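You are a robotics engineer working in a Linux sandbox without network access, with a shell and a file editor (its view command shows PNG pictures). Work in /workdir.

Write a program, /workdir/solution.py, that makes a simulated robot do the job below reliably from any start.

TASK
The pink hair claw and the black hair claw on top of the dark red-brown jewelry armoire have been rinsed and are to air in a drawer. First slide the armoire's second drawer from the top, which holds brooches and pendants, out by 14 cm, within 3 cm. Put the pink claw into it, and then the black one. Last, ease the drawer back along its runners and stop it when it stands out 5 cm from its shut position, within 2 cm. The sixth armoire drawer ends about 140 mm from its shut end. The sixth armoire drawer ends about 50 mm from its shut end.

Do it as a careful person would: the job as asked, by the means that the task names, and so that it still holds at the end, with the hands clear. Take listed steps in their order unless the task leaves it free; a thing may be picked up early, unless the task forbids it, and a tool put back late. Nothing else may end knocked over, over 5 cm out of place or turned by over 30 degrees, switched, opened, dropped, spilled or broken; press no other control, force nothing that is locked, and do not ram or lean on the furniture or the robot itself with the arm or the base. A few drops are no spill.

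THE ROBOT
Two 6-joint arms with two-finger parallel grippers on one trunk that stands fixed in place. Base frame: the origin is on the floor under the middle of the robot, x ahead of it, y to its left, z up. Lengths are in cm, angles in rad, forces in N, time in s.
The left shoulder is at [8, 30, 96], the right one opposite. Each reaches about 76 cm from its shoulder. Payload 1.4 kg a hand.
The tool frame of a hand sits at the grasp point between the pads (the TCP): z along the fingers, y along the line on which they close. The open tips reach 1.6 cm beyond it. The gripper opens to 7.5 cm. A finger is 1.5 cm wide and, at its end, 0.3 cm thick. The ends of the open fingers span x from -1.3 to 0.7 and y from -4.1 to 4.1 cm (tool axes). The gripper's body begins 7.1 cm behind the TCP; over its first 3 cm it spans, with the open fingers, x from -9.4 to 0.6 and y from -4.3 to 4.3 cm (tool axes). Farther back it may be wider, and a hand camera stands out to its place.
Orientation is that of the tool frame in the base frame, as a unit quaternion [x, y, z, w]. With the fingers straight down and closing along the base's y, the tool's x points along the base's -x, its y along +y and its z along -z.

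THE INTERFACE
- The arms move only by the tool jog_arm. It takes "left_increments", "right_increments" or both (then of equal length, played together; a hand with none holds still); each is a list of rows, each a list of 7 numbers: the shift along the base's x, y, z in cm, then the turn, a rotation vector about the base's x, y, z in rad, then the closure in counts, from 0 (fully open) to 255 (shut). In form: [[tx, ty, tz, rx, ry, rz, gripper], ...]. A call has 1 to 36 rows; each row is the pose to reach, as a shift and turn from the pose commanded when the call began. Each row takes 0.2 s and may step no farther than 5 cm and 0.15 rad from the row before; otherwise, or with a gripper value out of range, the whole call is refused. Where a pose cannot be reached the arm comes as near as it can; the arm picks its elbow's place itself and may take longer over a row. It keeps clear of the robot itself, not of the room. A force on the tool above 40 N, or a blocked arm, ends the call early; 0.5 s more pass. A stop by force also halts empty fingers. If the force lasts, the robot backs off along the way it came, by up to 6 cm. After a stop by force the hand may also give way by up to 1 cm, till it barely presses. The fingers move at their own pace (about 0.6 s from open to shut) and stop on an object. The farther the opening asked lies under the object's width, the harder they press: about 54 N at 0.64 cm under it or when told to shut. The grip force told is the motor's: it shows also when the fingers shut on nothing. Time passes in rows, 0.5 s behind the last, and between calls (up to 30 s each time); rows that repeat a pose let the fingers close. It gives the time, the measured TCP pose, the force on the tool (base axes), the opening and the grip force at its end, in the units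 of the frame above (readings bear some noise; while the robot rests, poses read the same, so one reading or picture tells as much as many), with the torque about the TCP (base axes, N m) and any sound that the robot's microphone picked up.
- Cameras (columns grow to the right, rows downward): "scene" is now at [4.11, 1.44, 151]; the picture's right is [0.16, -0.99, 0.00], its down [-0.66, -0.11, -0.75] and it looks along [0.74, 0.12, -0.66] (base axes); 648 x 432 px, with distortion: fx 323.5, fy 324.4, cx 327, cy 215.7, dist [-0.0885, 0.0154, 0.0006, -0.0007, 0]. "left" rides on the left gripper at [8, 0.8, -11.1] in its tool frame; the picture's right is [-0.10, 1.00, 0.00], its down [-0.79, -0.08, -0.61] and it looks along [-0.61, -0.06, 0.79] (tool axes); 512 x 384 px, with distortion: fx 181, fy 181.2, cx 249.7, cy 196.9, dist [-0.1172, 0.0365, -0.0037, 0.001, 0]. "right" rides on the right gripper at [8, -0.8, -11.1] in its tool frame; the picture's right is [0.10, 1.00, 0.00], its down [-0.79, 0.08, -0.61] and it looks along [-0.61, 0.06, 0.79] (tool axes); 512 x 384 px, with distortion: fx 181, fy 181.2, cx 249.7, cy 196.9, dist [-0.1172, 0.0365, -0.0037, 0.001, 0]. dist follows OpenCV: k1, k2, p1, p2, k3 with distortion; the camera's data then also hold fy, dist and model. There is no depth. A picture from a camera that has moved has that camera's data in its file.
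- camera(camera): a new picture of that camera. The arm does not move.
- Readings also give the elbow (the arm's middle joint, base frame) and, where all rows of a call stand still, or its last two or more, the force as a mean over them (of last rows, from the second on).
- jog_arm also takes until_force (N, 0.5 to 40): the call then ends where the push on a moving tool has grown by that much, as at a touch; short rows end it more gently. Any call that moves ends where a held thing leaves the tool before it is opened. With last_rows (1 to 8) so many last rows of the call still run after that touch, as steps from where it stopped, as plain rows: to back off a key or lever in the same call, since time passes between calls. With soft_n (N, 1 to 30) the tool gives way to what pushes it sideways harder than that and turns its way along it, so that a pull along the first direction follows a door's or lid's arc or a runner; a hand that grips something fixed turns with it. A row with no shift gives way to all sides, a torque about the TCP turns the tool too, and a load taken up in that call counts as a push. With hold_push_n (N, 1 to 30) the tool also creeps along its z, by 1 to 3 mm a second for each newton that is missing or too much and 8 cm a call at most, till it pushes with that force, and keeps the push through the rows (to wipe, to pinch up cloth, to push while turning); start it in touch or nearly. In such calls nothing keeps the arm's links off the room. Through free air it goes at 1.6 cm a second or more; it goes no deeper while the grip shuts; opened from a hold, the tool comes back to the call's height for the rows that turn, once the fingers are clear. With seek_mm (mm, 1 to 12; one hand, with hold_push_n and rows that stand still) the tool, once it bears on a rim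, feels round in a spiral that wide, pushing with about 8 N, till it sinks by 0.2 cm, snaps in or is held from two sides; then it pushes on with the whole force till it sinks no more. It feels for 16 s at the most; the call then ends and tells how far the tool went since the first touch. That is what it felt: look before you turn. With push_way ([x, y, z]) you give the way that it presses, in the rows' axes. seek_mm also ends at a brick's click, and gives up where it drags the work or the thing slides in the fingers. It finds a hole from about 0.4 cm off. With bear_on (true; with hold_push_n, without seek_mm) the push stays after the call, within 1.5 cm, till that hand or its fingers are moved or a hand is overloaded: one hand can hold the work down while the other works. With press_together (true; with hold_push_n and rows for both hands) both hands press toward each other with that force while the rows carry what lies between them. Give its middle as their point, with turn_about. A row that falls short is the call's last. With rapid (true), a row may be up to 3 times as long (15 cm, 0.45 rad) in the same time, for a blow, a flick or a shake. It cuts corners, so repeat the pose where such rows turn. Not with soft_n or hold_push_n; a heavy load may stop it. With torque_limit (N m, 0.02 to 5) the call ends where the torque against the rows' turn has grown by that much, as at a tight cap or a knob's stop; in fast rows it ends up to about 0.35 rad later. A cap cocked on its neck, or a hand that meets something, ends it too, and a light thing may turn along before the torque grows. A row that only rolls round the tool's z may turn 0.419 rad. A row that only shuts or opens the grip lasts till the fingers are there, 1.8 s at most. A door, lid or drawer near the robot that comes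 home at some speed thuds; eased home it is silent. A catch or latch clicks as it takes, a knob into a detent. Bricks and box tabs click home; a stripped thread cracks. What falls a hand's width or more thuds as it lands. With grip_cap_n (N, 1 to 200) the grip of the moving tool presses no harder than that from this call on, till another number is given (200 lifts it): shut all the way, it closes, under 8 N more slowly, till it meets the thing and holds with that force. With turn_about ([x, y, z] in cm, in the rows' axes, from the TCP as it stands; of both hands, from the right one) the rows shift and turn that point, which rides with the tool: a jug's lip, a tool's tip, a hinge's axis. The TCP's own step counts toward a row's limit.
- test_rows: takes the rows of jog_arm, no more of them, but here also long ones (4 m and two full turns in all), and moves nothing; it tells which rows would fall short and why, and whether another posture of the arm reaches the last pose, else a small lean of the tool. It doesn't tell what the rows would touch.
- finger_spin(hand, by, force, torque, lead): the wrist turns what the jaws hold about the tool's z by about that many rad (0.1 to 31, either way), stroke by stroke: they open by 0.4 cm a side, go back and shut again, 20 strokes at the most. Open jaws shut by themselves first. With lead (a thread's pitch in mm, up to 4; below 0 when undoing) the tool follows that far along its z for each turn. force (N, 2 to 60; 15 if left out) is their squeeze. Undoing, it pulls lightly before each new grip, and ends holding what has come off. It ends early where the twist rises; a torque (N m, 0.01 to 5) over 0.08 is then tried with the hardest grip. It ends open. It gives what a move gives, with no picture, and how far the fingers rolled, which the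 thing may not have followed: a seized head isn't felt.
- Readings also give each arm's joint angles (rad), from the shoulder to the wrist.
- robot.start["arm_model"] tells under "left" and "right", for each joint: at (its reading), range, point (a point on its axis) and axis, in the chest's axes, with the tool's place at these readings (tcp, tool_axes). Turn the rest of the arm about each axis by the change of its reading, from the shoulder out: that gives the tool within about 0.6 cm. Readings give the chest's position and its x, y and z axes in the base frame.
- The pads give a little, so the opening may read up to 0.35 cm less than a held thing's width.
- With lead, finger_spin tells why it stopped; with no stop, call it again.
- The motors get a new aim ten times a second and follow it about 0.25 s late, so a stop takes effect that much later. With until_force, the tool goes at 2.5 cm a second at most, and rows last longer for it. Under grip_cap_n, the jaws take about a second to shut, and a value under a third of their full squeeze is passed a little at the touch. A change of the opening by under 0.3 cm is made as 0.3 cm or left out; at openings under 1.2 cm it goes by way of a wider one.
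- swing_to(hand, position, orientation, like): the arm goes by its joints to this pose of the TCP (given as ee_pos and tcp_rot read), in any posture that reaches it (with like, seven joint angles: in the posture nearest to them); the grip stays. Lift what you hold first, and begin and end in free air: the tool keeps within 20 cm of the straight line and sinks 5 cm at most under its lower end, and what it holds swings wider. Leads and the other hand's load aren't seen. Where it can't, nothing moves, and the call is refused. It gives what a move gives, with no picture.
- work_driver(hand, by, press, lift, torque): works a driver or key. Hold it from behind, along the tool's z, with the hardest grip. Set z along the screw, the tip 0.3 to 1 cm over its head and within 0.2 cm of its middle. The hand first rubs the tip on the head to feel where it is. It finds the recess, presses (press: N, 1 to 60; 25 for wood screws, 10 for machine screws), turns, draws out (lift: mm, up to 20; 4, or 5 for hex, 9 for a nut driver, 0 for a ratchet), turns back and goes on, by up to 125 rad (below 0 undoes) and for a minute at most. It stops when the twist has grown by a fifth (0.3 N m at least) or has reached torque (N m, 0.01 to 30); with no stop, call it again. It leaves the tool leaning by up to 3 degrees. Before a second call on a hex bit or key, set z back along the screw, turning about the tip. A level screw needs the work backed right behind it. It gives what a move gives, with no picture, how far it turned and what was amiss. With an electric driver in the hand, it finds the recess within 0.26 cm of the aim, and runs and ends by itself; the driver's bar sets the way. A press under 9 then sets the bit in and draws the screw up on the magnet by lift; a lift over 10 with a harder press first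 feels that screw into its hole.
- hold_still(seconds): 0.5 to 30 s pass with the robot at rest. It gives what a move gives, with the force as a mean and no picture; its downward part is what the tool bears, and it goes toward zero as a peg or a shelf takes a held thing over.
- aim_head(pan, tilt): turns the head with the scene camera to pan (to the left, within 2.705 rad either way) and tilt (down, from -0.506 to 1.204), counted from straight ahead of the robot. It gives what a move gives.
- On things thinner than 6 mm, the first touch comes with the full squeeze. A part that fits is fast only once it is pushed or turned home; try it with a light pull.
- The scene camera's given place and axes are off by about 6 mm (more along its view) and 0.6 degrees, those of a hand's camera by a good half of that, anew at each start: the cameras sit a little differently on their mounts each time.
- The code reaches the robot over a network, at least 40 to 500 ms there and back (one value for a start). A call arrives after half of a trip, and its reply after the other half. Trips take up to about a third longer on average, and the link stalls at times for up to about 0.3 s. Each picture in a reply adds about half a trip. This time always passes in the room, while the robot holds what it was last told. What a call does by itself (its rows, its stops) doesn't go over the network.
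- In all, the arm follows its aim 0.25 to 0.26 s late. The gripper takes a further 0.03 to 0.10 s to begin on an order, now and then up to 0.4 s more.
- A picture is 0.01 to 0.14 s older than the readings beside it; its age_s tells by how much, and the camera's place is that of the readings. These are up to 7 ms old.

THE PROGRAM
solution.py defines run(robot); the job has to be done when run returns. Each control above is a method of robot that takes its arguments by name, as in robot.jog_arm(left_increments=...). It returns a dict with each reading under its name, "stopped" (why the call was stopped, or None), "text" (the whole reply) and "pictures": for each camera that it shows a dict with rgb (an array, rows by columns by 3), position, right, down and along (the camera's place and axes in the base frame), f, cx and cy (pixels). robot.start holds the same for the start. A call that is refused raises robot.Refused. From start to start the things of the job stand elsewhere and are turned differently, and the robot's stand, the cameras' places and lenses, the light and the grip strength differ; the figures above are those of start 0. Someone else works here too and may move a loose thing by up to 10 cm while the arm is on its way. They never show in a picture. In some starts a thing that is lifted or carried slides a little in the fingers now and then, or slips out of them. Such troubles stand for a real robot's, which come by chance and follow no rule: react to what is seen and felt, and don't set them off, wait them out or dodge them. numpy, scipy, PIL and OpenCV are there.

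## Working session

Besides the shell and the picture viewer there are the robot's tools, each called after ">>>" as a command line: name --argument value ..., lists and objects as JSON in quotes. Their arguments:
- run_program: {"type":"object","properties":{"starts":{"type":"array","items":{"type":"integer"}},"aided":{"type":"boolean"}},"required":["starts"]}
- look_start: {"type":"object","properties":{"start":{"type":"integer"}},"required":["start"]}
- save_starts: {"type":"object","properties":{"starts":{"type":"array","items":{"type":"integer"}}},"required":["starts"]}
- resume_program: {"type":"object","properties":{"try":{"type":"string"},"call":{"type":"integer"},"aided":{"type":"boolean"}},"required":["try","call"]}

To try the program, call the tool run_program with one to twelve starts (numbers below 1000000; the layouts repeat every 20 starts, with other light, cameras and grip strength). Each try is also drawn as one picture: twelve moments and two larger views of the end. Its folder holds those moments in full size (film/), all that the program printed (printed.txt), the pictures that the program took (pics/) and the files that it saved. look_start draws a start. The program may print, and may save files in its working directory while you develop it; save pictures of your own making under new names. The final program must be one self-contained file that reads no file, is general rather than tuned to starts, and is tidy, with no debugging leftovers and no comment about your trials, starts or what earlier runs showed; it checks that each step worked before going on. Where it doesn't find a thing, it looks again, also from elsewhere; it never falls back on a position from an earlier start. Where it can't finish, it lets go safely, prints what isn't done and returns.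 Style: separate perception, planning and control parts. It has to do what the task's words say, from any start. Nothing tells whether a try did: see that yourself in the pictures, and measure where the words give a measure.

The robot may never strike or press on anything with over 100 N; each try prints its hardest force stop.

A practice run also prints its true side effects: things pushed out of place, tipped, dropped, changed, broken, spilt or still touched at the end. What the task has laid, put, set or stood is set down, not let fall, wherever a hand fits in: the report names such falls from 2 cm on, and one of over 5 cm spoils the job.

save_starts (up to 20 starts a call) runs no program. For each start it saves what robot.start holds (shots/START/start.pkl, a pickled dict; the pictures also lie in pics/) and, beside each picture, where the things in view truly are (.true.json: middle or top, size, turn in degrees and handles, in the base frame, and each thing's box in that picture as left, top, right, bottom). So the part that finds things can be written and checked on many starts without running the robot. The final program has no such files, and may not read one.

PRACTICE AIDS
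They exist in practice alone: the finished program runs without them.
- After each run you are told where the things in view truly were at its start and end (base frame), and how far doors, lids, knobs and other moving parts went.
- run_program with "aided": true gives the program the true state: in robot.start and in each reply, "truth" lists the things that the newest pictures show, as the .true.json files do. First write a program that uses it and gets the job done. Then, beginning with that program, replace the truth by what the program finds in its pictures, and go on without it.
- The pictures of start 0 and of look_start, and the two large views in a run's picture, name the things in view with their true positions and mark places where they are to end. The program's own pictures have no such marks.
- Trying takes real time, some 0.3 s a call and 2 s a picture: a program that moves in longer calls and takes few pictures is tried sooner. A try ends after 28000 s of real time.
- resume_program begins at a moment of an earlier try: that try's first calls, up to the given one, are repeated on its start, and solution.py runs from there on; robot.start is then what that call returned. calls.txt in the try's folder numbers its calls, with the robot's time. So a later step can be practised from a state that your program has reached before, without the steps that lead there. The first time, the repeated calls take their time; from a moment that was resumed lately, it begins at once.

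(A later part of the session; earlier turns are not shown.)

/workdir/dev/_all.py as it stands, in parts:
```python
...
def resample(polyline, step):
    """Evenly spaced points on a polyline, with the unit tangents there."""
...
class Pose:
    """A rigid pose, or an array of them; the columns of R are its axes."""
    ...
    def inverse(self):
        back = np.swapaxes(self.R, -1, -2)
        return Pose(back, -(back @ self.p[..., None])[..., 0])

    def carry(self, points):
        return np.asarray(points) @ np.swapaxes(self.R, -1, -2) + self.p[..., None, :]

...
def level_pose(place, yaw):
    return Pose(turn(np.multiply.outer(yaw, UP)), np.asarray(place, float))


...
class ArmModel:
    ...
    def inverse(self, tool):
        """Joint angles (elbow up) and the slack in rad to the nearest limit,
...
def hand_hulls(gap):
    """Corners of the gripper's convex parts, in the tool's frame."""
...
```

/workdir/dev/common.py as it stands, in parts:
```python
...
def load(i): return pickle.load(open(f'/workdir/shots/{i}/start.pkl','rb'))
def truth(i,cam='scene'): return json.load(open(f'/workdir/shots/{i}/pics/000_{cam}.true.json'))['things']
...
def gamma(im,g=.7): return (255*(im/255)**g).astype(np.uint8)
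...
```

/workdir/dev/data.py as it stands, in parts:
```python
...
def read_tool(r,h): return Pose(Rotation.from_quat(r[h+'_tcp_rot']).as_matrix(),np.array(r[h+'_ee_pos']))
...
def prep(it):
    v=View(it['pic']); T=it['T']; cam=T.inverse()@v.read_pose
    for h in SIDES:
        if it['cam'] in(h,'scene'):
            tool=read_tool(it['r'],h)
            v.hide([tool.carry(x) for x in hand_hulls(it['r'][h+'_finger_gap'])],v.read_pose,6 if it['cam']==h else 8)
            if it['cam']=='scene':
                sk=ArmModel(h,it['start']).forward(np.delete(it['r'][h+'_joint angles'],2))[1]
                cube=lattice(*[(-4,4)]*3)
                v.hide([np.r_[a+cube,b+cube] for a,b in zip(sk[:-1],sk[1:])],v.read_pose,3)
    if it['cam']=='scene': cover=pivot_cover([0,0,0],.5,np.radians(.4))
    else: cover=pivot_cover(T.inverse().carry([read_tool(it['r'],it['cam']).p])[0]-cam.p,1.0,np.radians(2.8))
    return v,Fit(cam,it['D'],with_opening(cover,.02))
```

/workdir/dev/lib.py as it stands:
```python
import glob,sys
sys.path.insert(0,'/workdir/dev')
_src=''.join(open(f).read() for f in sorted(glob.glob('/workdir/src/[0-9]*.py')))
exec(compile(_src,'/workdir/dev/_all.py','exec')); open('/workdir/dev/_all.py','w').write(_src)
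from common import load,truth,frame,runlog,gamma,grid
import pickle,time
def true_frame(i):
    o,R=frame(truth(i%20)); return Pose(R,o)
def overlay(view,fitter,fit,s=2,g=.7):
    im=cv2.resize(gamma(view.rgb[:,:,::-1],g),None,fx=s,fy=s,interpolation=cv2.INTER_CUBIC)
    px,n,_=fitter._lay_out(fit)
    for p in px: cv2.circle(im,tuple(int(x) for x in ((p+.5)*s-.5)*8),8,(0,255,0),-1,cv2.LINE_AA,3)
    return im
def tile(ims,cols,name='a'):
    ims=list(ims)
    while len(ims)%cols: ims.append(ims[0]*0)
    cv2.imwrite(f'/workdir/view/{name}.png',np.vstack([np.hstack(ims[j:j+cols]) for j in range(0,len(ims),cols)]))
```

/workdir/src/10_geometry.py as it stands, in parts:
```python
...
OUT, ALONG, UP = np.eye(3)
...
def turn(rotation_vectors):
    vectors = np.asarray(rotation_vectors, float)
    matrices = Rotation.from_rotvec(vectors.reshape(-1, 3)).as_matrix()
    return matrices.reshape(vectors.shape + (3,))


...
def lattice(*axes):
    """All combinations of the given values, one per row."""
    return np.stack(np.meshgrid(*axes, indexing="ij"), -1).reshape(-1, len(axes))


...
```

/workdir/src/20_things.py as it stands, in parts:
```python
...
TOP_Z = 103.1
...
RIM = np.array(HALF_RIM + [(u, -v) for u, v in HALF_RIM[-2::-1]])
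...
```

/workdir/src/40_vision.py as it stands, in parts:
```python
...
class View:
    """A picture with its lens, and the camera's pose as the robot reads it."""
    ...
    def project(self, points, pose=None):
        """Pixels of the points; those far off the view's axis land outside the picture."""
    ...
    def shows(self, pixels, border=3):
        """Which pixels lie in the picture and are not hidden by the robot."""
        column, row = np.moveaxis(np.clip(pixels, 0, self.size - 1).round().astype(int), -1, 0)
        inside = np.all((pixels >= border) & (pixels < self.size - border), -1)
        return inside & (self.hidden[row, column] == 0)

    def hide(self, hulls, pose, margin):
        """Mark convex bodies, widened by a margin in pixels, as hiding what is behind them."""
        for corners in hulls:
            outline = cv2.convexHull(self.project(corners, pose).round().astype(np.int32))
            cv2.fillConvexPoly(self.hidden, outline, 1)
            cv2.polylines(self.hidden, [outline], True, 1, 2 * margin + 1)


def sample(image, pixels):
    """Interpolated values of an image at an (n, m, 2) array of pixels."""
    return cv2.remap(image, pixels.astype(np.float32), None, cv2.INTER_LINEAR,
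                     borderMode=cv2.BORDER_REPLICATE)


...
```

```bash
cd /workdir && cat > dev/cl.py <<'E'
from lib import *
def true_claws(i):
    T=true_frame(i); out=[]
    for t in truth(i%20):
        if t['name']=='hair claw':
            y=np.radians(t['yaw']); a=np.array([np.cos(y),np.sin(y),0]); w=np.array([-a[1],a[0],0])
            c=np.array(t['centre'])-w*0.8; c[2]=103.1
            out.append(T.inverse()@level_pose(c,y))
    return out
def views():
    out=[]
    for pic,cam,r,start,(R,p),l in pickle.load(open('/workdir/view/fits.pkl','rb')):
        v=View(pic); v.pose=Pose(R,p); out.append((v,cam,r,start,l))
    return out
E
cat > dev/t3.py <<'E'
from cl import *
ims=[]
for v,cam,r,start,l in views()[:20]:
    for C in true_claws(l):
        c=v.project(C.p[None]+[0,0,2])[0]; im=cv2.getRectSubPix(v.rgb[:,:,::-1].astype(np.uint8),(48,48),tuple(c)); im=cv2.resize(im,None,fx=3.3,fy=3.3,interpolation=cv2.INTER_CUBIC)
        cv2.putText(im,str(l),(2,12),0,.45,(0,255,255)); ims.append(im)
    print(l,[(C.p[:2].round(0).tolist(),round(np.degrees(np.arctan2(C.R[1,0],C.R[0,0]))%180)) for C in true_claws(l)])
tile(ims,8)
E
python3 dev/t3.py
```

```text
0 [([-5.0, 9.0], 178), ([-11.0, -2.0], 155)]
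1 [([-9.0, -3.0], 85), ([-5.0, 12.0], 90)]
2 [([-6.0, -14.0], 63), ([-3.0, 8.0], 117)]
3 [([-11.0, -12.0], 79), ([-12.0, -3.0], 154)]
4 [([-17.0, 0.0], 63), ([-9.0, 4.0], 102)]
5 [([-11.0, -11.0], 168), ([-17.0, 10.0], 86)]
6 [([-9.0, -2.0], 162), ([-7.0, 14.0], 64)]
7 [([-9.0, -19.0], 170), ([-5.0, 19.0], 32)]
8 [([-8.0, -8.0], 8), ([-9.0, 18.0], 53)]
9 [([-13.0, -12.0], 10), ([-7.0, -2.0], 137)]
10 [([-5.0, -19.0], 0), ([-9.0, 16.0], 159)]
11 [([-5.0, -11.0], 46), ([-2.0, 2.0], 83)]
12 [([-12.0, 7.0], 145), ([-3.0, -8.0], 37)]
13 [([-7.0, 10.0], 120), ([-12.0, -5.0], 71)]
14 [([-8.0, -16.0], 28), ([-16.0, -1.0], 99)]
15 [([-8.0, -1.0], 180), ([-15.0, 9.0], 38)]
16 [([-11.0, -17.0], 154), ([-5.0, -0.0], 55)]
17 [([-6.0, -10.0], 147), ([-12.0, 14.0], 111)]
18 [([-9.0, -10.0], 95), ([-13.0, 10.0], 0)]
19 [([-2.0, 2.0], 85), ([-10.0, 20.0], 17)]
```

View /workdir/view/a.png

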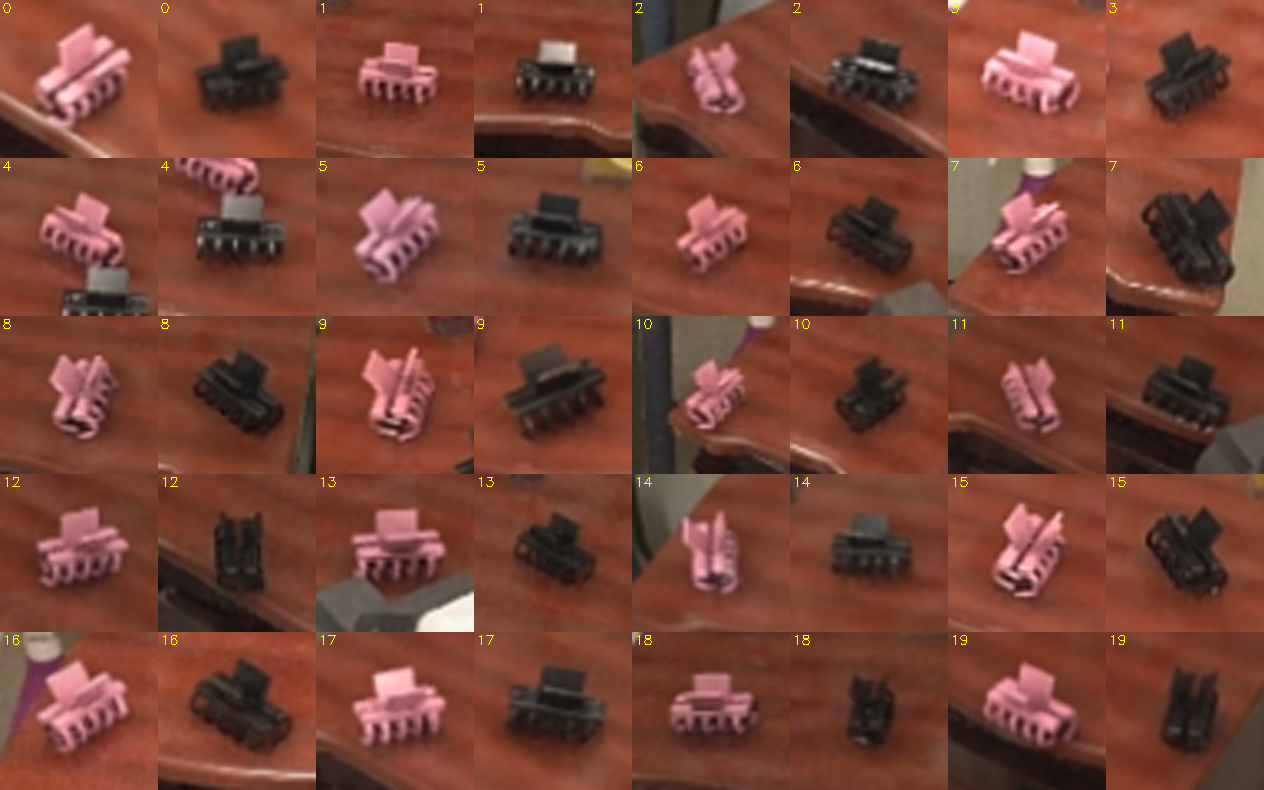

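```bash
cd /workdir && cat > dev/t4.py <<'E'
from cl import *
V=views(); ims=[]
for k,j in((21,0),(23,0),(26,1),(25,1)):
    v,cam,r,start,l=V[k]; C=true_claws(l)[j]
    c=v.project(C.p[None]+[0,0,2])[0]; n=90 if j==0 else 64; s=600/n
    im=cv2.getRectSubPix(gamma(v.rgb[:,:,::-1],.8 if j==0 else .5),(n,n),tuple(c)); im=cv2.resize(im,(600,600),interpolation=cv2.INTER_CUBIC)
    def P(X): return ((v.project(C.carry(np.array(X,float)))-c)*s+299.5).round().astype(np.int32)
    prof=[(.2,0),(1.1,.35),(1.55,1.1),(1.3,2.0),(1.1,2.7),(0,2.7)]
    for a in(-3,3):
        for sg in(1,-1): cv2.polylines(im,[P([(a,sg*w,h) for w,h in prof])],False,(0,255,0),1)
    for sg in(1,-1): cv2.polylines(im,[P([(-1.3,sg*.55,2.6),(-1.3,sg*1.3,4.3),(1.3,sg*1.3,4.3),(1.3,sg*.55,2.6)])],True,(0,255,255),1)
    ims.append(im[::-1,::-1])
tile(ims,2)
E
python3 dev/t4.py
```

```text
(no output)
```

View /workdir/view/a.png

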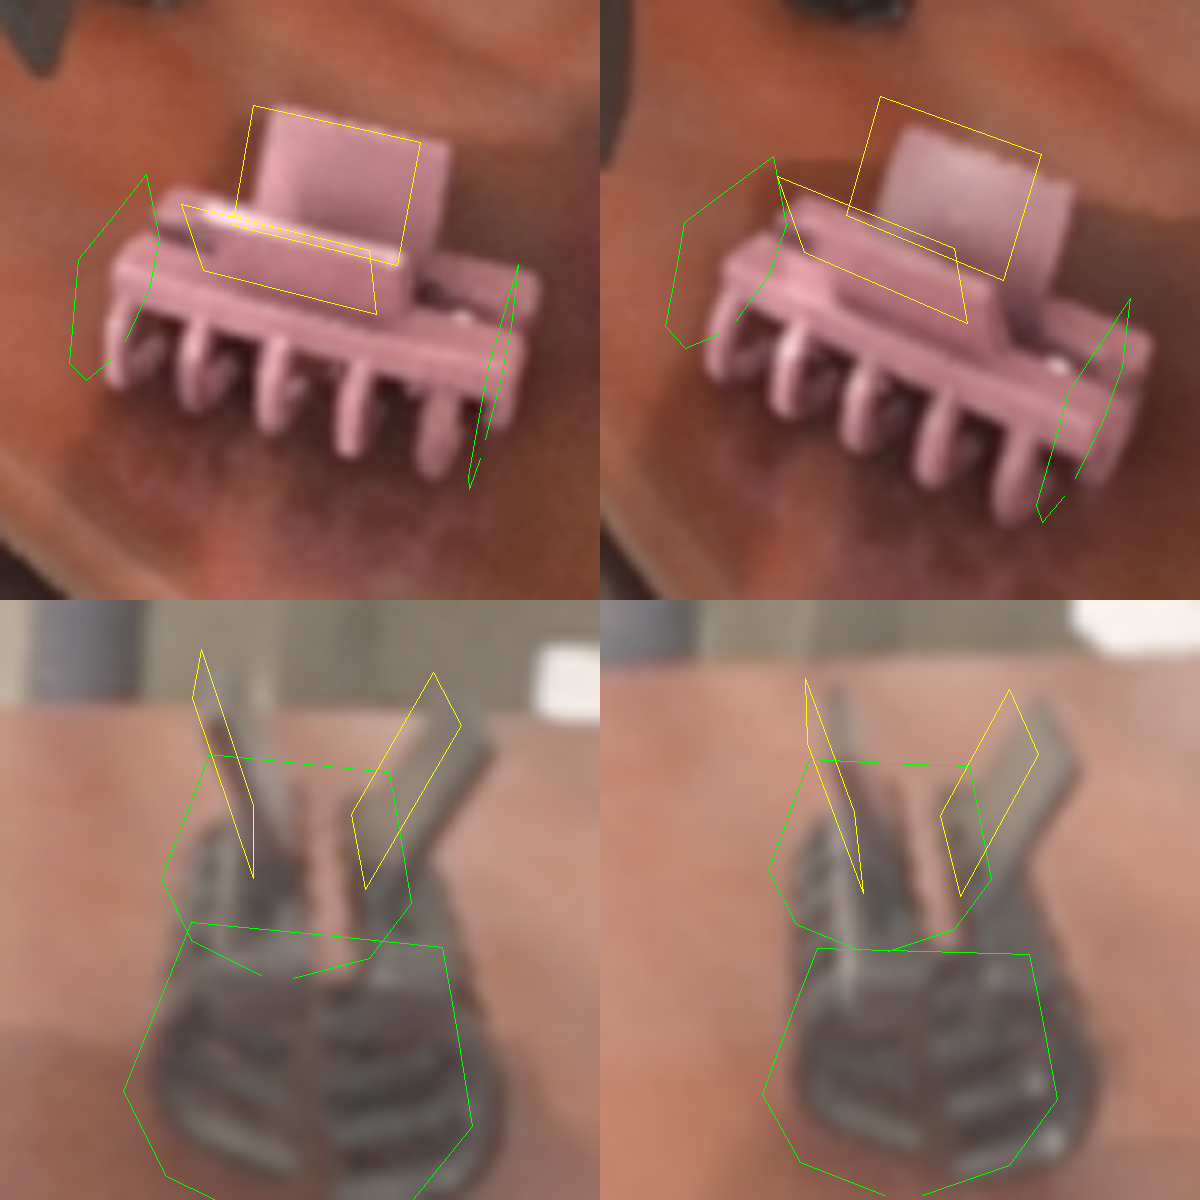

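```bash
cd /workdir && cat >> src/20_things.py <<'E'


CLAW_LENGTH, CLAW_WIDTH, CLAW_HEIGHT = 6.0, 3.1, 4.3
CLAW_PARTS = [np.array([(a * end, w * side, h) for end in (-1, 1) for side in (-1, 1) for a, w, h in
                        [(2.6, 0.4, 0.05), (2.6, 1.2, 0.45), (2.6, 1.5, 1.2), (3.0, 1.15, 2.0), (3.0, 1.0, 2.4)]])]
CLAW_PARTS += [np.array([(1.3 * end, w * side, h) for end in (-1, 1) for w, h in
                         [(0.3, 2.4), (0.65, 2.4), (1.4, 4.2), (1.15, 4.3)]]) for side in (-1, 1)]
CLAW_CORNERS = np.concatenate(CLAW_PARTS)
E
cat > dev/t5.py <<'E'
from cl import *
import matplotlib
E
python3 -c "import matplotlib; print('mpl')" ; cat > dev/t5.py <<'E'
from cl import *
cv=np.zeros((2,500,750,3),np.uint8)
for v,cam,r,start,l in views():
    lid=np.zeros(v.light.shape,np.uint8); pts=resample(np.c_[RIM,np.full(len(RIM),TOP_Z)],1)[0]
    cv2.fillPoly(lid,[v.project(pts).round().astype(np.int32)],1)
    F=np.stack([v.light,v.red,v.blue],-1); wood=np.median(F[(lid>0)&(v.red>.4)],0); M=[]
    for C in true_claws(l):
        m=np.zeros_like(lid)
        for p in CLAW_PARTS: cv2.fillConvexPoly(m,cv2.convexHull(v.project(C.carry(p)).round().astype(np.int32)),1)
        M.append(m)
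    er=[cv2.erode(m,np.ones((4,4))) for m in M]; rest=(lid>0)&(cv2.dilate(M[0]|M[1],np.ones((5,5)))==0)
    print(cam[0],l,wood.round(2),'pink',(np.percentile(F[er[0]>0],[20,50,80],axis=0)-wood).T.round(2).tolist() if er[0].any() else '','black',(np.percentile(F[er[1]>0],[20,50,80],axis=0)-wood).T.round(2).tolist())
    for m,col,n in((rest,(0,140,0),500),(er[0]>0,(255,120,255),150),(er[1]>0,(255,255,0),150)):
        X=F[m]-wood
        if not len(X): continue
        X=X[np.random.randint(len(X),size=n)]
        for k,(x,y) in enumerate(((X[:,1],X[:,0]),(X[:,1],X[:,2]*3))):
            cv[k][np.clip(250-y*160,0,499).astype(int),np.clip(550+x*500,0,749).astype(int)]=col
for k in(0,1):
    for g in np.arange(-1,.4,.2): cv2.putText(cv[k],f'{g:.1f}',(int(550+g*500)-10,495),0,.4,(255,255,255))
    for g in np.arange(-1.5,1.6,.3): cv2.putText(cv[k],f'{g/(1,3)[k]:.1f}',(0,int(250-g*160)),0,.4,(255,255,255))
tile(cv,2)
E
python3 dev/t5.py | awk 'NR%3==0 || NR>20'
```

```text
s 2 [ 4.47  0.58 -0.25] pink [[0.26, 0.49, 0.68], [-0.18, -0.14, -0.08], [0.31, 0.33, 0.34]] black [[-0.63, -0.44, -0.09], [-0.53, -0.48, -0.31], [0.14, 0.18, 0.22]]
s 5 [ 4.49  0.54 -0.23] pink [[0.15, 0.41, 0.62], [-0.18, -0.13, -0.08], [0.31, 0.33, 0.35]] black [[-0.75, -0.54, -0.25], [-0.51, -0.45, -0.22], [0.11, 0.18, 0.21]]
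s 8 [ 4.38  0.58 -0.27] pink [[0.2, 0.44, 0.67], [-0.18, -0.13, -0.07], [0.3, 0.32, 0.34]] black [[-0.81, -0.69, -0.52], [-0.53, -0.48, -0.27], [0.15, 0.19, 0.21]]
s 11 [ 4.29  0.61 -0.28] pink [[0.23, 0.54, 0.67], [-0.16, -0.12, -0.04], [0.28, 0.31, 0.32]] black [[-0.69, -0.5, -0.34], [-0.52, -0.47, -0.33], [0.16, 0.19, 0.21]]
s 14 [ 4.45  0.56 -0.25] pink [[0.19, 0.43, 0.59], [-0.17, -0.12, -0.05], [0.29, 0.31, 0.33]] black [[-0.68, -0.44, -0.22], [-0.51, -0.43, -0.25], [0.14, 0.19, 0.21]]
s 17 [ 4.46  0.59 -0.26] pink [[0.24, 0.47, 0.75], [-0.19, -0.13, -0.07], [0.27, 0.31, 0.33]] black [[-0.78, -0.62, -0.41], [-0.49, -0.42, -0.23], [0.14, 0.19, 0.22]]
r 13 [ 4.47  0.58 -0.26] pink [[-0.0, 0.4, 0.58], [-0.17, -0.12, -0.04], [0.26, 0.29, 0.3]] black [[-0.76, -0.53, -0.28], [-0.42, -0.37, -0.29], [0.11, 0.16, 0.19]]
r 13 [ 4.43  0.57 -0.25] pink [[0.02, 0.41, 0.6], [-0.15, -0.1, -0.04], [0.26, 0.29, 0.31]] black [[-0.71, -0.43, -0.22], [-0.41, -0.38, -0.28], [0.1, 0.15, 0.18]]
r 13 [ 4.44  0.57 -0.26] pink [[0.05, 0.45, 0.63], [-0.17, -0.11, -0.03], [0.26, 0.29, 0.31]] black [[-0.74, -0.45, -0.17], [-0.43, -0.36, -0.22], [0.09, 0.17, 0.2]]
r 13 [ 4.35  0.58 -0.26] pink [[0.02, 0.45, 0.63], [-0.18, -0.11, -0.03], [0.26, 0.28, 0.31]] black [[-0.72, -0.25, 0.01], [-0.41, -0.34, -0.17], [0.08, 0.15, 0.19]]
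r 13 [ 4.39  0.57 -0.25] pink [[0.03, 0.45, 0.61], [-0.16, -0.11, -0.03], [0.26, 0.29, 0.3]] black [[-0.78, -0.43, -0.25], [-0.41, -0.37, -0.3], [0.12, 0.15, 0.18]]
r 13 [ 4.5   0.56 -0.25] pink [[0.02, 0.68, 0.84], [-0.18, -0.12, 0.04], [0.01, 0.29, 0.3]] black [[-0.84, -0.61, -0.19], [-0.42, -0.35, -0.16], [0.08, 0.16, 0.19]]
r 13 [ 4.36  0.55 -0.23] pink [[0.17, 0.73, 0.82], [-0.16, -0.12, 0.03], [0.04, 0.27, 0.28]] black [[-0.78, -0.56, -0.12], [-0.41, -0.33, -0.2], [0.07, 0.13, 0.18]]
s 13 [ 4.36  0.57 -0.24] pink [[0.02, 0.42, 0.67], [-0.17, -0.12, -0.03], [0.25, 0.29, 0.3]] black [[-0.78, -0.66, -0.51], [-0.5, -0.4, -0.21], [0.14, 0.18, 0.2]]Traceback (most recent call last):
  File "<string>", line 1, in <module>
    import matplotlib; print('mpl')
    ^^^^^^^^^^^^^^^^^
ModuleNotFoundError: No module named 'matplotlib'
```

View /workdir/view/a.png

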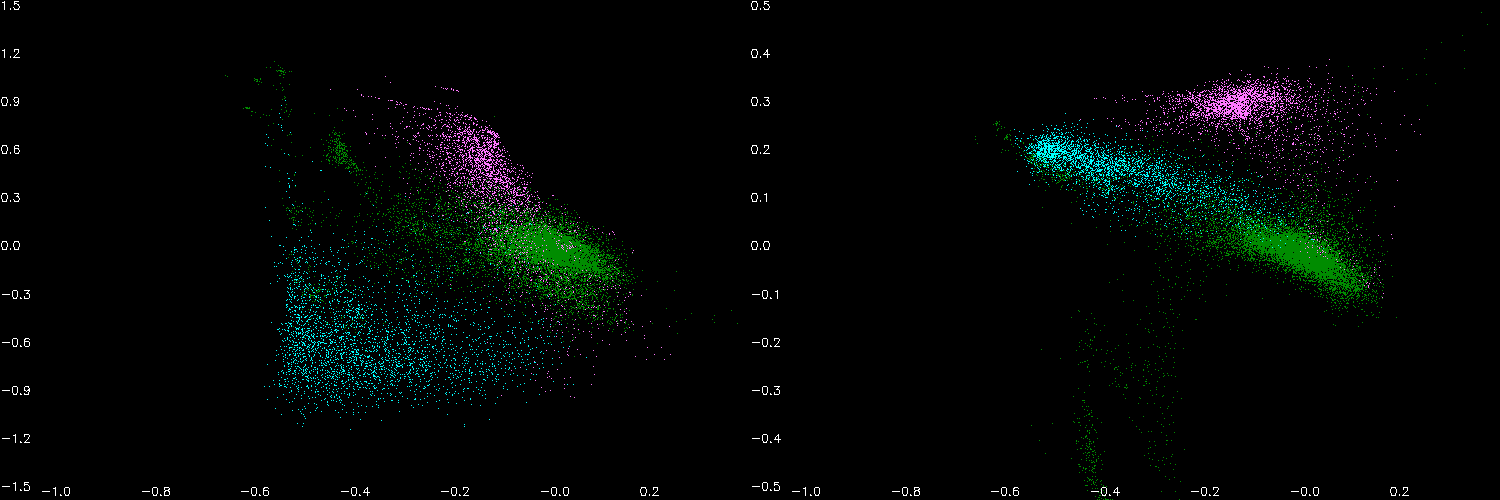

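```bash
cd /workdir && cat >> src/10_geometry.py <<'E'


def ramp(values, zero, one):
    return np.clip((values - zero) / (one - zero), 0, 1)


def minimise(cost, low, high, trials, rounds, seeds=()):
    """The row between the bounds with the least cost, and that cost (evolution search)."""
    random = np.random.default_rng(1)
    pool = np.vstack([random.uniform(low, high, (2 * trials, len(low))), *seeds])
    costs = cost(pool)
    for _ in range(rounds):
        best = np.argsort(costs)[:max(8, trials // 6)]
        pool, costs = pool[best], costs[best]
        base, ahead, behind = pool[random.integers(len(pool), size=(3, trials))]
        fresh = base + random.uniform(0, 1, (trials, 1)) * (pool[0] - base) + 0.7 * (ahead - behind)
        fresh = np.clip(fresh, low, high)
        pool, costs = np.vstack([pool, fresh]), np.r_[costs, cost(fresh)]
    return pool[costs.argmin()], float(costs.min())
E
cat >> src/20_things.py <<'E'
CLAW_MIDDLE = np.array([0, 0, 1.9])


def resting(roll):
    """The claw, rolled about its length, with its middle over the origin and its foot at z = 0."""
    R = turn(roll * OUT)
    return Pose(R, -R @ CLAW_MIDDLE * [1, 1, 0] - UP * (CLAW_CORNERS @ R.T)[:, 2].min())


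CLAW_RESTS = {"upright": resting(0.0), "on its side": resting(1.6), "upside down": resting(np.pi)}


@dataclass
class Claw:
    """A claw at rest: the spot under its middle, the heading of its length, and how it lies."""
    spot: np.ndarray
    yaw: float
    rest: str = "upright"
    match: float = 0.0

    @property
    def pose(self):
        return level_pose(self.spot, self.yaw) @ CLAW_RESTS[self.rest]
E
cat > src/44_claws.py <<'E'


class ClawFinder:
    """Finds the claws on the armoire's top by their colours and outlines."""
    ZOOM = 2

    def __init__(self, view, wood=None):
        self.view = view
        self.on_top = np.zeros(view.light.shape, np.uint8)
        rim = resample(np.c_[RIM, np.full(len(RIM), TOP_Z)], 0.5)[0]
        cv2.fillPoly(self.on_top, [view.project(rim).round().astype(np.int32)], 1)
        channels = np.stack([view.light, view.red, view.blue], -1)
        bare = (self.on_top > 0) & (view.hidden == 0) & (view.red > 0.35)
        self.wood = np.median(channels[bare], 0) if bare.sum() > 200 else wood
        light, red, blue = np.moveaxis(channels - self.wood, -1, 0)
        pink = ramp(blue + 0.38 * red, 0.08, 0.22) * ramp(light, -0.5, 0.1)
        black = ramp(-red - 0.35 * light, 0.17, 0.47) * (1 - pink) * ramp(blue, -0.1, 0.05)
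        glare = ramp(-red, 0.38, 0.5) * ramp(blue, 0.05, 0.15)
        self.evidence = {"pink": pink - 0.4,
                         "black": np.where(self.on_top, np.maximum(black, 0.7 * glare) - 0.4,
                                           np.minimum(black - 0.4, 0))}
        for values in self.evidence.values():
            values[view.hidden > 0] = 0

    def _cover(self, colour, poses):
        """For each pose: the evidence summed within the claw's outline, and the outline's area."""
        pixels = self.view.project(poses.carry(CLAW_CORNERS))
        corner = np.clip(pixels.min((0, 1)), -50, self.view.size).astype(int) - 1
        size = np.clip(pixels.max((0, 1)), corner + 1, self.view.size + 50).astype(int) - corner + 2
        warp = np.c_[np.eye(2), -corner] * self.ZOOM
        patch = cv2.warpAffine(self.evidence[colour].astype(np.float32), warp, size * self.ZOOM)
        cuts = np.cumsum([len(part) for part in CLAW_PARTS])[:-1]
        results = []
        for corners in ((pixels - corner) * self.ZOOM).round().astype(np.int32):
            mask = np.zeros(patch.shape, np.uint8)
            for part in np.split(corners, cuts):
                cv2.fillConvexPoly(mask, cv2.convexHull(part), 1)
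            area = max(1, cv2.countNonZero(mask))
            results.append((cv2.mean(patch, mask)[0] * area, area))
        return np.transpose(results)

    def _fit(self, colour, spot, reach, rest):
        def poses(rows):
            return level_pose(spot + rows * [1, 1, 0], rows[:, 2]) @ CLAW_RESTS[rest]

        half_turns = 2 if rest == "on its side" else 1
        best, _ = minimise(lambda rows: -self._cover(colour, poses(rows))[0],
                           (-reach, -reach, -0.4), (reach, reach, half_turns * np.pi + 0.4), 70, 9)
        (total,), (area,) = self._cover(colour, poses(best[None]))
        return total, Claw(spot + best * [1, 1, 0], best[2], rest, total / area / 0.6)

    def _likely_spots(self, colour, count):
        us, vs = np.arange(-42.0, 4, 0.5), np.arange(-28.0, 28, 0.5)
        pixels = self.view.project(lattice(us, vs, [TOP_Z + 1.6])).reshape(len(us), len(vs), 2)
        chart = sample(self.evidence[colour].astype(np.float32), pixels)
        chart = np.where(self.view.shows(pixels), chart, 0)
        chart = cv2.GaussianBlur(chart, (0, 0), 2.5) - 0.3 * cv2.GaussianBlur(chart + 0.4, (0, 0), 9)
        chart[(us < -36) | (us > -1.5)] = chart[:, np.abs(vs) > 22] = -1
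        for _ in range(count):
            row, column = np.unravel_index(chart.argmax(), chart.shape)
            if chart[row, column] > -0.05:
                yield np.array([us[row], vs[column], TOP_Z])
            cv2.circle(chart, (int(column), int(row)), 12, -1, -1)

    def find(self, colour):
        """The claw of that colour, or None if it doesn't show on the top."""
        found = []
        for spot in self._likely_spots(colour, 2):
            fits = [self._fit(colour, spot, 2.5, rest) for rest in CLAW_RESTS]
            found.append(max(fits, key=lambda fit: fit[0] * (1.08 if fit[1].rest == "upright" else 1))[1])
        best = max(found, key=lambda claw: claw.match, default=None)
        return best if best and best.match > 0.35 else None
E
cat > dev/t6.py <<'E'
from cl import *
from data import read_tool
ims=[]; errs=[]
for k,(v,cam,r,start,l) in enumerate(views()):
    for h in SIDES:
        if cam in(h,'scene'): v.hide([read_tool(r,h).carry(x) for x in hand_hulls(r[h+'_finger_gap'])],v.read_pose,5)
    t=time.time(); F=ClawFinder(v); line=f'{k} {cam[0]}{l}: '
    for col,C in zip(('pink','black'),true_claws(l)):
        c=F.find(col)
        if c is None: line+=' | None'; continue
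        dy=(np.degrees(c.yaw-np.arctan2(C.R[1,0],C.R[0,0]))+90)%180-90
        al=[[round(F._fit(col,s,2.5,rs)[1].match,2) for rs in CLAW_RESTS] for s in F._likely_spots(col,3)]
        line+=f' | {(c.spot-C.p)[:2].round(2)} {dy:.0f} {c.rest[:4]} {al}'
    print(line,round(time.time()-t,1))
E
python3 dev/t6.py
```

```text
0 s0:  | [-0.77 -0.08] 2 upri [[np.float64(0.83), np.float64(0.66), np.float64(0.79)]] | [-0.62 -0.05] 5 upri [[np.float64(0.74), np.float64(0.69), np.float64(0.56)], [np.float64(0.27), np.float64(0.24), np.float64(0.23)]] 1.5
1 s1:  | [-0.82  0.23] 4 upri [[np.float64(0.78), np.float64(0.81), np.float64(0.7)], [np.float64(0.23), np.float64(0.13), np.float64(0.19)], [np.float64(-0.12), np.float64(-0.21), np.float64(-0.14)]] | [-0.7   0.13] 5 upri [[np.float64(0.59), np.float64(0.64), np.float64(0.49)]] 1.7
2 s2:  | [-0.46  0.02] 9 upri [[np.float64(0.88), np.float64(0.81), np.float64(0.82)], [np.float64(0.7), np.float64(0.58), np.float64(0.82)]] | [-0.42  0.06] -2 upri [[np.float64(0.72), np.float64(0.75), np.float64(0.56)], [np.float64(0.21), np.float64(0.18), np.float64(0.19)]] 1.9
3 s3:  | [-0.43  0.2 ] 7 upri [[np.float64(0.69), np.float64(0.7), np.float64(0.57)], [np.float64(-0.17), np.float64(-0.24), np.float64(-0.18)]] | [-0.59  0.04] 3 upri [[np.float64(0.67), np.float64(0.69), np.float64(0.59)], [np.float64(0.43), np.float64(0.49), np.float64(0.46)], [np.float64(0.5), np.float64(0.53), np.float64(0.52)]] 2.2
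4 s4:  | [-0.75  0.08] 7 upri [[np.float64(0.8), np.float64(0.81), np.float64(0.68)], [np.float64(-0.11), np.float64(-0.2), np.float64(-0.13)]] | [-0.75  0.11] 1 upri [[np.float64(0.6), np.float64(0.65), np.float64(0.46)], [np.float64(0.06), np.float64(0.07), np.float64(0.04)]] 1.9
5 s5:  | [-0.53 -0.1 ] 1 upri [[np.float64(0.85), np.float64(0.8), np.float64(0.75)]] | [-0.5   0.09] 2 upri [[np.float64(0.81), np.float64(0.85), np.float64(0.62)], [np.float64(0.5), np.float64(0.51), np.float64(0.51)], [np.float64(0.23), np.float64(0.26), np.float64(0.27)]] 1.8
6 s6:  | [-0.69 -0.13] -0 upri [[np.float64(0.85), np.float64(0.79), np.float64(0.63)]] | [-0.42  0.1 ] -3 upri [[np.float64(0.71), np.float64(0.67), np.float64(0.6)], [np.float64(0.16), np.float64(0.16), np.float64(0.26)], [np.float64(0.16), np.float64(0.14), np.float64(0.11)]] 1.8
7 s7:  | [-0.58 -0.05] -2 upri [[np.float64(0.75), np.float64(0.8), np.float64(0.73)], [np.float64(0.62), np.float64(0.58), np.float64(0.34)]] | [-0.6   0.27] -1 upri [[np.float64(0.78), np.float64(0.69), np.float64(0.61)], [np.float64(0.13), np.float64(0.11), np.float64(0.1)]] 2.1
8 s8:  | [-0.38  0.01] -3 upri [[np.float64(0.79), np.float64(0.69), np.float64(0.75)]] | [-0.41  0.13] -0 upri [[np.float64(0.82), np.float64(0.75), np.float64(0.68)], [np.float64(0.28), np.float64(0.26), np.float64(0.24)]] 1.5
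9 s9:  | [-0.46  0.09] -4 upri [[np.float64(0.77), np.float64(0.67), np.float64(0.69)]] | [-0.46  0.05] -0 upri [[np.float64(0.75), np.float64(0.8), np.float64(0.59)], [np.float64(0.29), np.float64(0.33), np.float64(0.32)], [np.float64(0.17), np.float64(0.15), np.float64(0.14)]] 1.7
10 s10:  | [-0.47  0.24] 3 upri [[np.float64(0.8), np.float64(0.71), np.float64(0.72)]] | [-0.64  0.25] 8 upri [[np.float64(0.67), np.float64(0.51), np.float64(0.62)], [np.float64(0.17), np.float64(0.14), np.float64(0.13)]] 1.4
11 s11:  | [-0.37  0.13] 9 upri [[np.float64(0.85), np.float64(0.74), np.float64(0.77)], [np.float64(-0.19), np.float64(-0.26), np.float64(-0.2)]] | [-0.25  0.13] 1 upri [[np.float64(0.8), np.float64(0.81), np.float64(0.6)], [np.float64(0.49), np.float64(0.52), np.float64(0.52)], [np.float64(0.23), np.float64(0.32), np.float64(0.36)]] 2.1
12 s12:  | [-0.72 -0.13] -1 upri [[np.float64(0.86), np.float64(0.82), np.float64(0.67)]] | [0.25 0.18] -14 upri [[np.float64(0.62), np.float64(0.46), np.float64(0.59)], [np.float64(0.26), np.float64(0.23), np.float64(0.2)], [np.float64(0.08), np.float64(0.1), np.float64(0.08)]] 1.7
13 s13:  | [-0.98 -0.24] -3 upri [[np.float64(0.66), np.float64(0.66), np.float64(0.51)], [np.float64(-0.12), np.float64(-0.2), np.float64(-0.14)]] | [-0.63 -0.01] -4 upri [[np.float64(0.65), np.float64(0.62), np.float64(0.52)], [np.float64(0.49), np.float64(0.5), np.float64(0.49)], [np.float64(0.19), np.float64(0.18), np.float64(0.15)]] 2.3
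14 s14:  | [-0.2 -0.1] -5 upri [[np.float64(0.83), np.float64(0.67), np.float64(0.77)], [np.float64(-0.16), np.float64(-0.25), np.float64(-0.2)]] | [-0.49 -0.07] -2 upri [[np.float64(0.73), np.float64(0.78), np.float64(0.63)], [np.float64(0.21), np.float64(0.18), np.float64(0.16)]] 2.0
15 s15:  | [-0.49 -0.06] -3 upri [[np.float64(0.72), np.float64(0.6), np.float64(0.69)]] | [-0.6   0.08] 1 upri [[np.float64(0.81), np.float64(0.69), np.float64(0.67)], [np.float64(0.16), np.float64(0.13), np.float64(0.12)]] 1.3
16 s16:  | [-0.89 -0.03] 4 upri [[np.float64(0.87), np.float64(0.86), np.float64(0.83)], [np.float64(-0.2), np.float64(-0.26), np.float64(-0.21)]] | [-0.65  0.12] -2 upri [[np.float64(0.71), np.float64(0.68), np.float64(0.62)], [np.float64(0.11), np.float64(0.09), np.float64(0.08)]] 1.9
17 s17:  | [-0.59 -0.02] 2 upri [[np.float64(0.69), np.float64(0.71), np.float64(0.61)]] | [-0.54 -0.04] -0 upri [[np.float64(0.76), np.float64(0.8), np.float64(0.61)], [np.float64(0.15), np.float64(0.14), np.float64(0.09)]] 1.5
18 s18:  | [-0.81 -0.23] -1 upri [[np.float64(0.77), np.float64(0.79), np.float64(0.65)]] | [-0.71  0.06] 8 upri [[np.float64(0.67), np.float64(0.44), np.float64(0.62)], [np.float64(0.19), np.float64(0.17), np.float64(0.16)]] 1.4
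19 s19:  | [-0.51 -0.12] 8 upri [[np.float64(0.84), np.float64(0.81), np.float64(0.68)]] | [-0.63  0.25] 5 upri [[np.float64(0.75), np.float64(0.51), np.float64(0.71)], [np.float64(0.19), np.float64(0.16), np.float64(0.14)]] 1.5
20 r13:  | [-0.5  -0.01] 0 upri [[np.float64(0.69), np.float64(0.73), np.float64(0.49)], [np.float64(-0.05), np.float64(-0.13), np.float64(-0.19)]] | [-0.28 -0.12] 3 upri [[np.float64(0.53), np.float64(0.41), np.float64(0.44)], [np.float64(0.47), np.float64(0.41), np.float64(0.27)]] 2.2
21 r13:  | [-0.49  0.1 ] -1 upri [[np.float64(0.69), np.float64(0.71), np.float64(0.48)], [np.float64(0.08), np.float64(-0.04), np.float64(-0.03)], [np.float64(0.09), np.float64(-0.01), np.float64(-0.03)]] | None 1.7
22 r13:  | [-0.36  0.45] 2 upri [[np.float64(0.67), np.float64(0.7), np.float64(0.45)], [np.float64(0.13), np.float64(0.08), np.float64(0.08)]] | [0.24 1.13] -0 upri [[np.float64(0.51), np.float64(0.38), np.float64(0.41)]] 1.8
23 r13:  | [-0.17  0.62] 2 upri [[np.float64(0.6), np.float64(0.64), np.float64(0.39)], [np.float64(0.16), np.float64(0.08), np.float64(0.08)]] | [-0.27  0.65] -3 upri [[np.float64(0.54), np.float64(0.34), np.float64(0.36)]] 1.8
24 r13:  | [-0.37  0.17] 0 upri [[np.float64(0.67), np.float64(0.7), np.float64(0.46)], [np.float64(0.1), np.float64(0.04), np.float64(0.1)]] | None 1.5
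25 r13:  | None | [-0.18  0.61] 2 upri [[np.float64(0.69), np.float64(0.51), np.float64(0.48)], [np.float64(0.64), np.float64(0.43), np.float64(0.25)]] 2.7
26 r13:  | None | [-0.41 -0.26] 0 upri [[np.float64(0.69), np.float64(0.42), np.float64(0.36)], [np.float64(0.69), np.float64(0.43), np.float64(0.28)]] 1.4
27 s13:  | [-0.76 -0.14] -3 upri [[np.float64(0.67), np.float64(0.68), np.float64(0.53)]] | [-0.55 -0.01] -3 upri [[np.float64(0.72), np.float64(0.68), np.float64(0.61)], [np.float64(0.21), np.float64(0.19), np.float64(0.16)]] 1.3
```

```bash
cd /workdir && cat > dev/t6.py <<'E'
from cl import *
from data import read_tool
ims=[]; errs=[]
for k,(v,cam,r,start,l) in enumerate(views()):
    if k not in(2,3,5,7,11,13,20,21,25): continue
    for h in SIDES:
        if cam in(h,'scene'): v.hide([read_tool(r,h).carry(x) for x in hand_hulls(r[h+'_finger_gap'])],v.read_pose,5)
    t=time.time(); F=ClawFinder(v); line=f'{k} {cam[0]}{l}: '
    for col,C in zip(('pink','black'),true_claws(l)):
        for s in F._likely_spots(col,3):
            c=F._fit(col,s,2.5,'upright')[1]
            if c.match>.3: line+=f' {col} {c.spot[:2].round(0)} {c.match:.2f};'
    print(line)
    if k in(2,3,11,13,20,25):
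        c=v.project(np.array([[-15,0,105.]]))[0]
        e=np.stack([F.evidence['black']+.4,F.evidence['pink']*0+v.hidden*.3,F.evidence['pink']+.4],-1)*255
        ims+=[cv2.resize(cv2.getRectSubPix(x.astype(np.uint8),(250,160),tuple(c)),None,fx=1.5,fy=1.5) for x in(v.rgb[:,:,::-1],e)]
tile(ims,4)
E
python3 dev/t6.py
```

```text
2 s2:  pink [ -7. -14.] 0.88; pink [ -6. -12.] 0.70; black [-3.  8.] 0.72;
3 s3:  pink [-11. -12.] 0.69; black [-12.  -3.] 0.67; black [-3. 13.] 0.43; black [-4. 18.] 0.50;
5 s5:  pink [-11. -11.] 0.85; black [-18.  11.] 0.81; black [-4. 18.] 0.50;
7 s7:  pink [ -9. -19.] 0.75; pink [-13. -20.] 0.62; black [-6. 20.] 0.78;
11 s11:  pink [ -6. -11.] 0.85; black [-3.  3.] 0.80; black [-3. 18.] 0.49;
13 s13:  pink [-7.  9.] 0.66; black [-13.  -5.] 0.65; black [-3. 18.] 0.49;
20 r13:  pink [-7. 10.] 0.69; black [-13.  -5.] 0.53; black [-13.  -6.] 0.47;
21 r13:  pink [-7. 10.] 0.69;
25 r13:  black [-12.  -4.] 0.69; black [-13.  -6.] 0.64;
```

View /workdir/view/a.png

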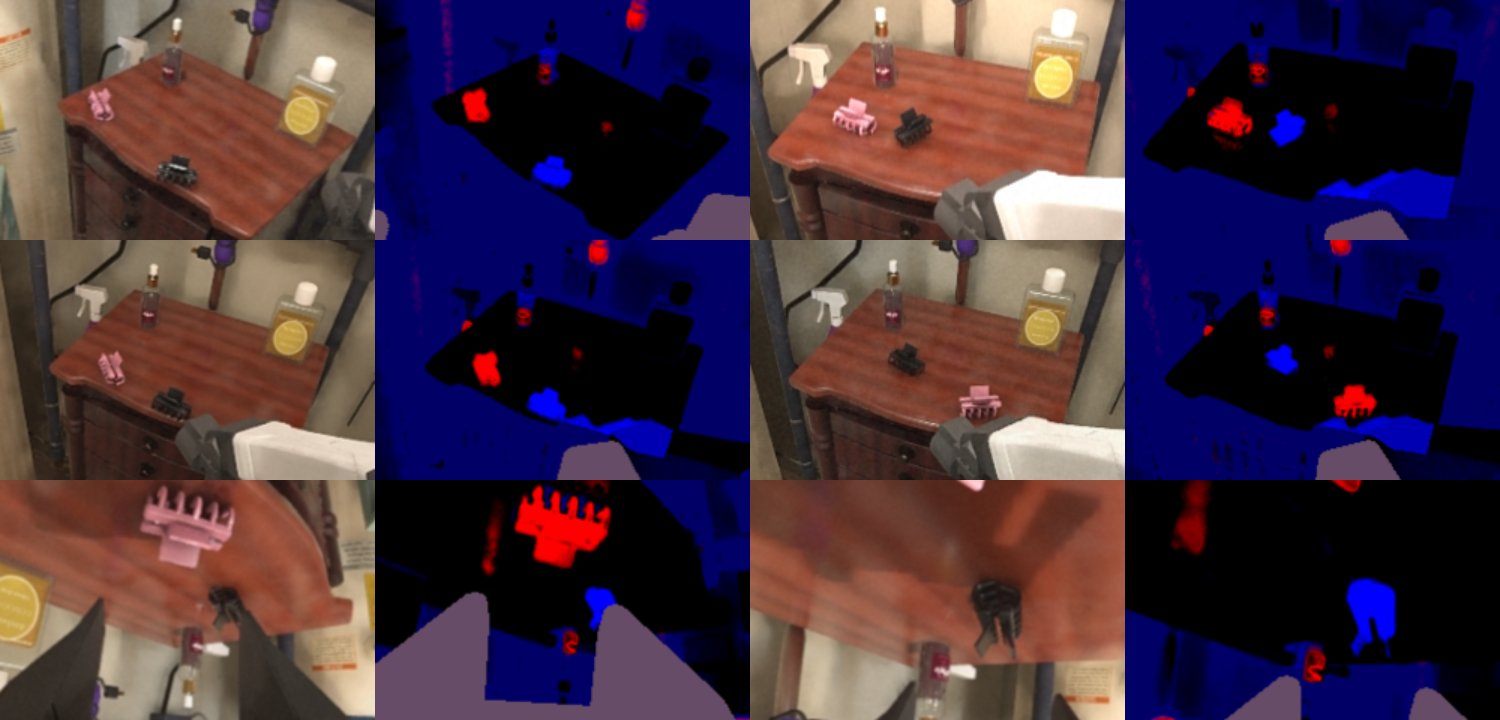

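```bash
cd /workdir && python3 - <<'E'
import cv2,numpy as np
d='runs/005_start1/pics/'
a=cv2.imread(d+'017_scene.png'); b=cv2.imread(d+'027_scene.png')
ims=[cv2.resize(x[190:382,190:446],(512,384),interpolation=cv2.INTER_CUBIC) for x in(a,b)]+[cv2.imread(d+f'{k}_left.png') for k in('016','020','022','025')]
cv2.imwrite('view/a.png',np.vstack([np.hstack(ims[:3]),np.hstack(ims[3:])]))
import pickle; s=pickle.load(open('shots/0/start.pkl','rb')); print(s['arm_model']['left']['range'],s['arm_model']['right']['range'], s['pictures']['left']['right'],s['pictures']['left']['position'])
E
```

```text
[[-2.58309, 3.01942], [-1.53589, 2.05949], [0.0, 0.0], [0.03491, 3.05433], [-1.53589, 1.53589], [0.03491, 3.10669], [-2.05949, 2.05949]] [[-2.58309, 3.01942], [-1.53589, 2.05949], [0.0, 0.0], [0.03491, 3.05433], [-1.53589, 1.53589], [0.03491, 3.10669], [-2.05949, 2.05949]] [0.1063 0.9943 0.0078] [31.62 30.82 99.79]
```

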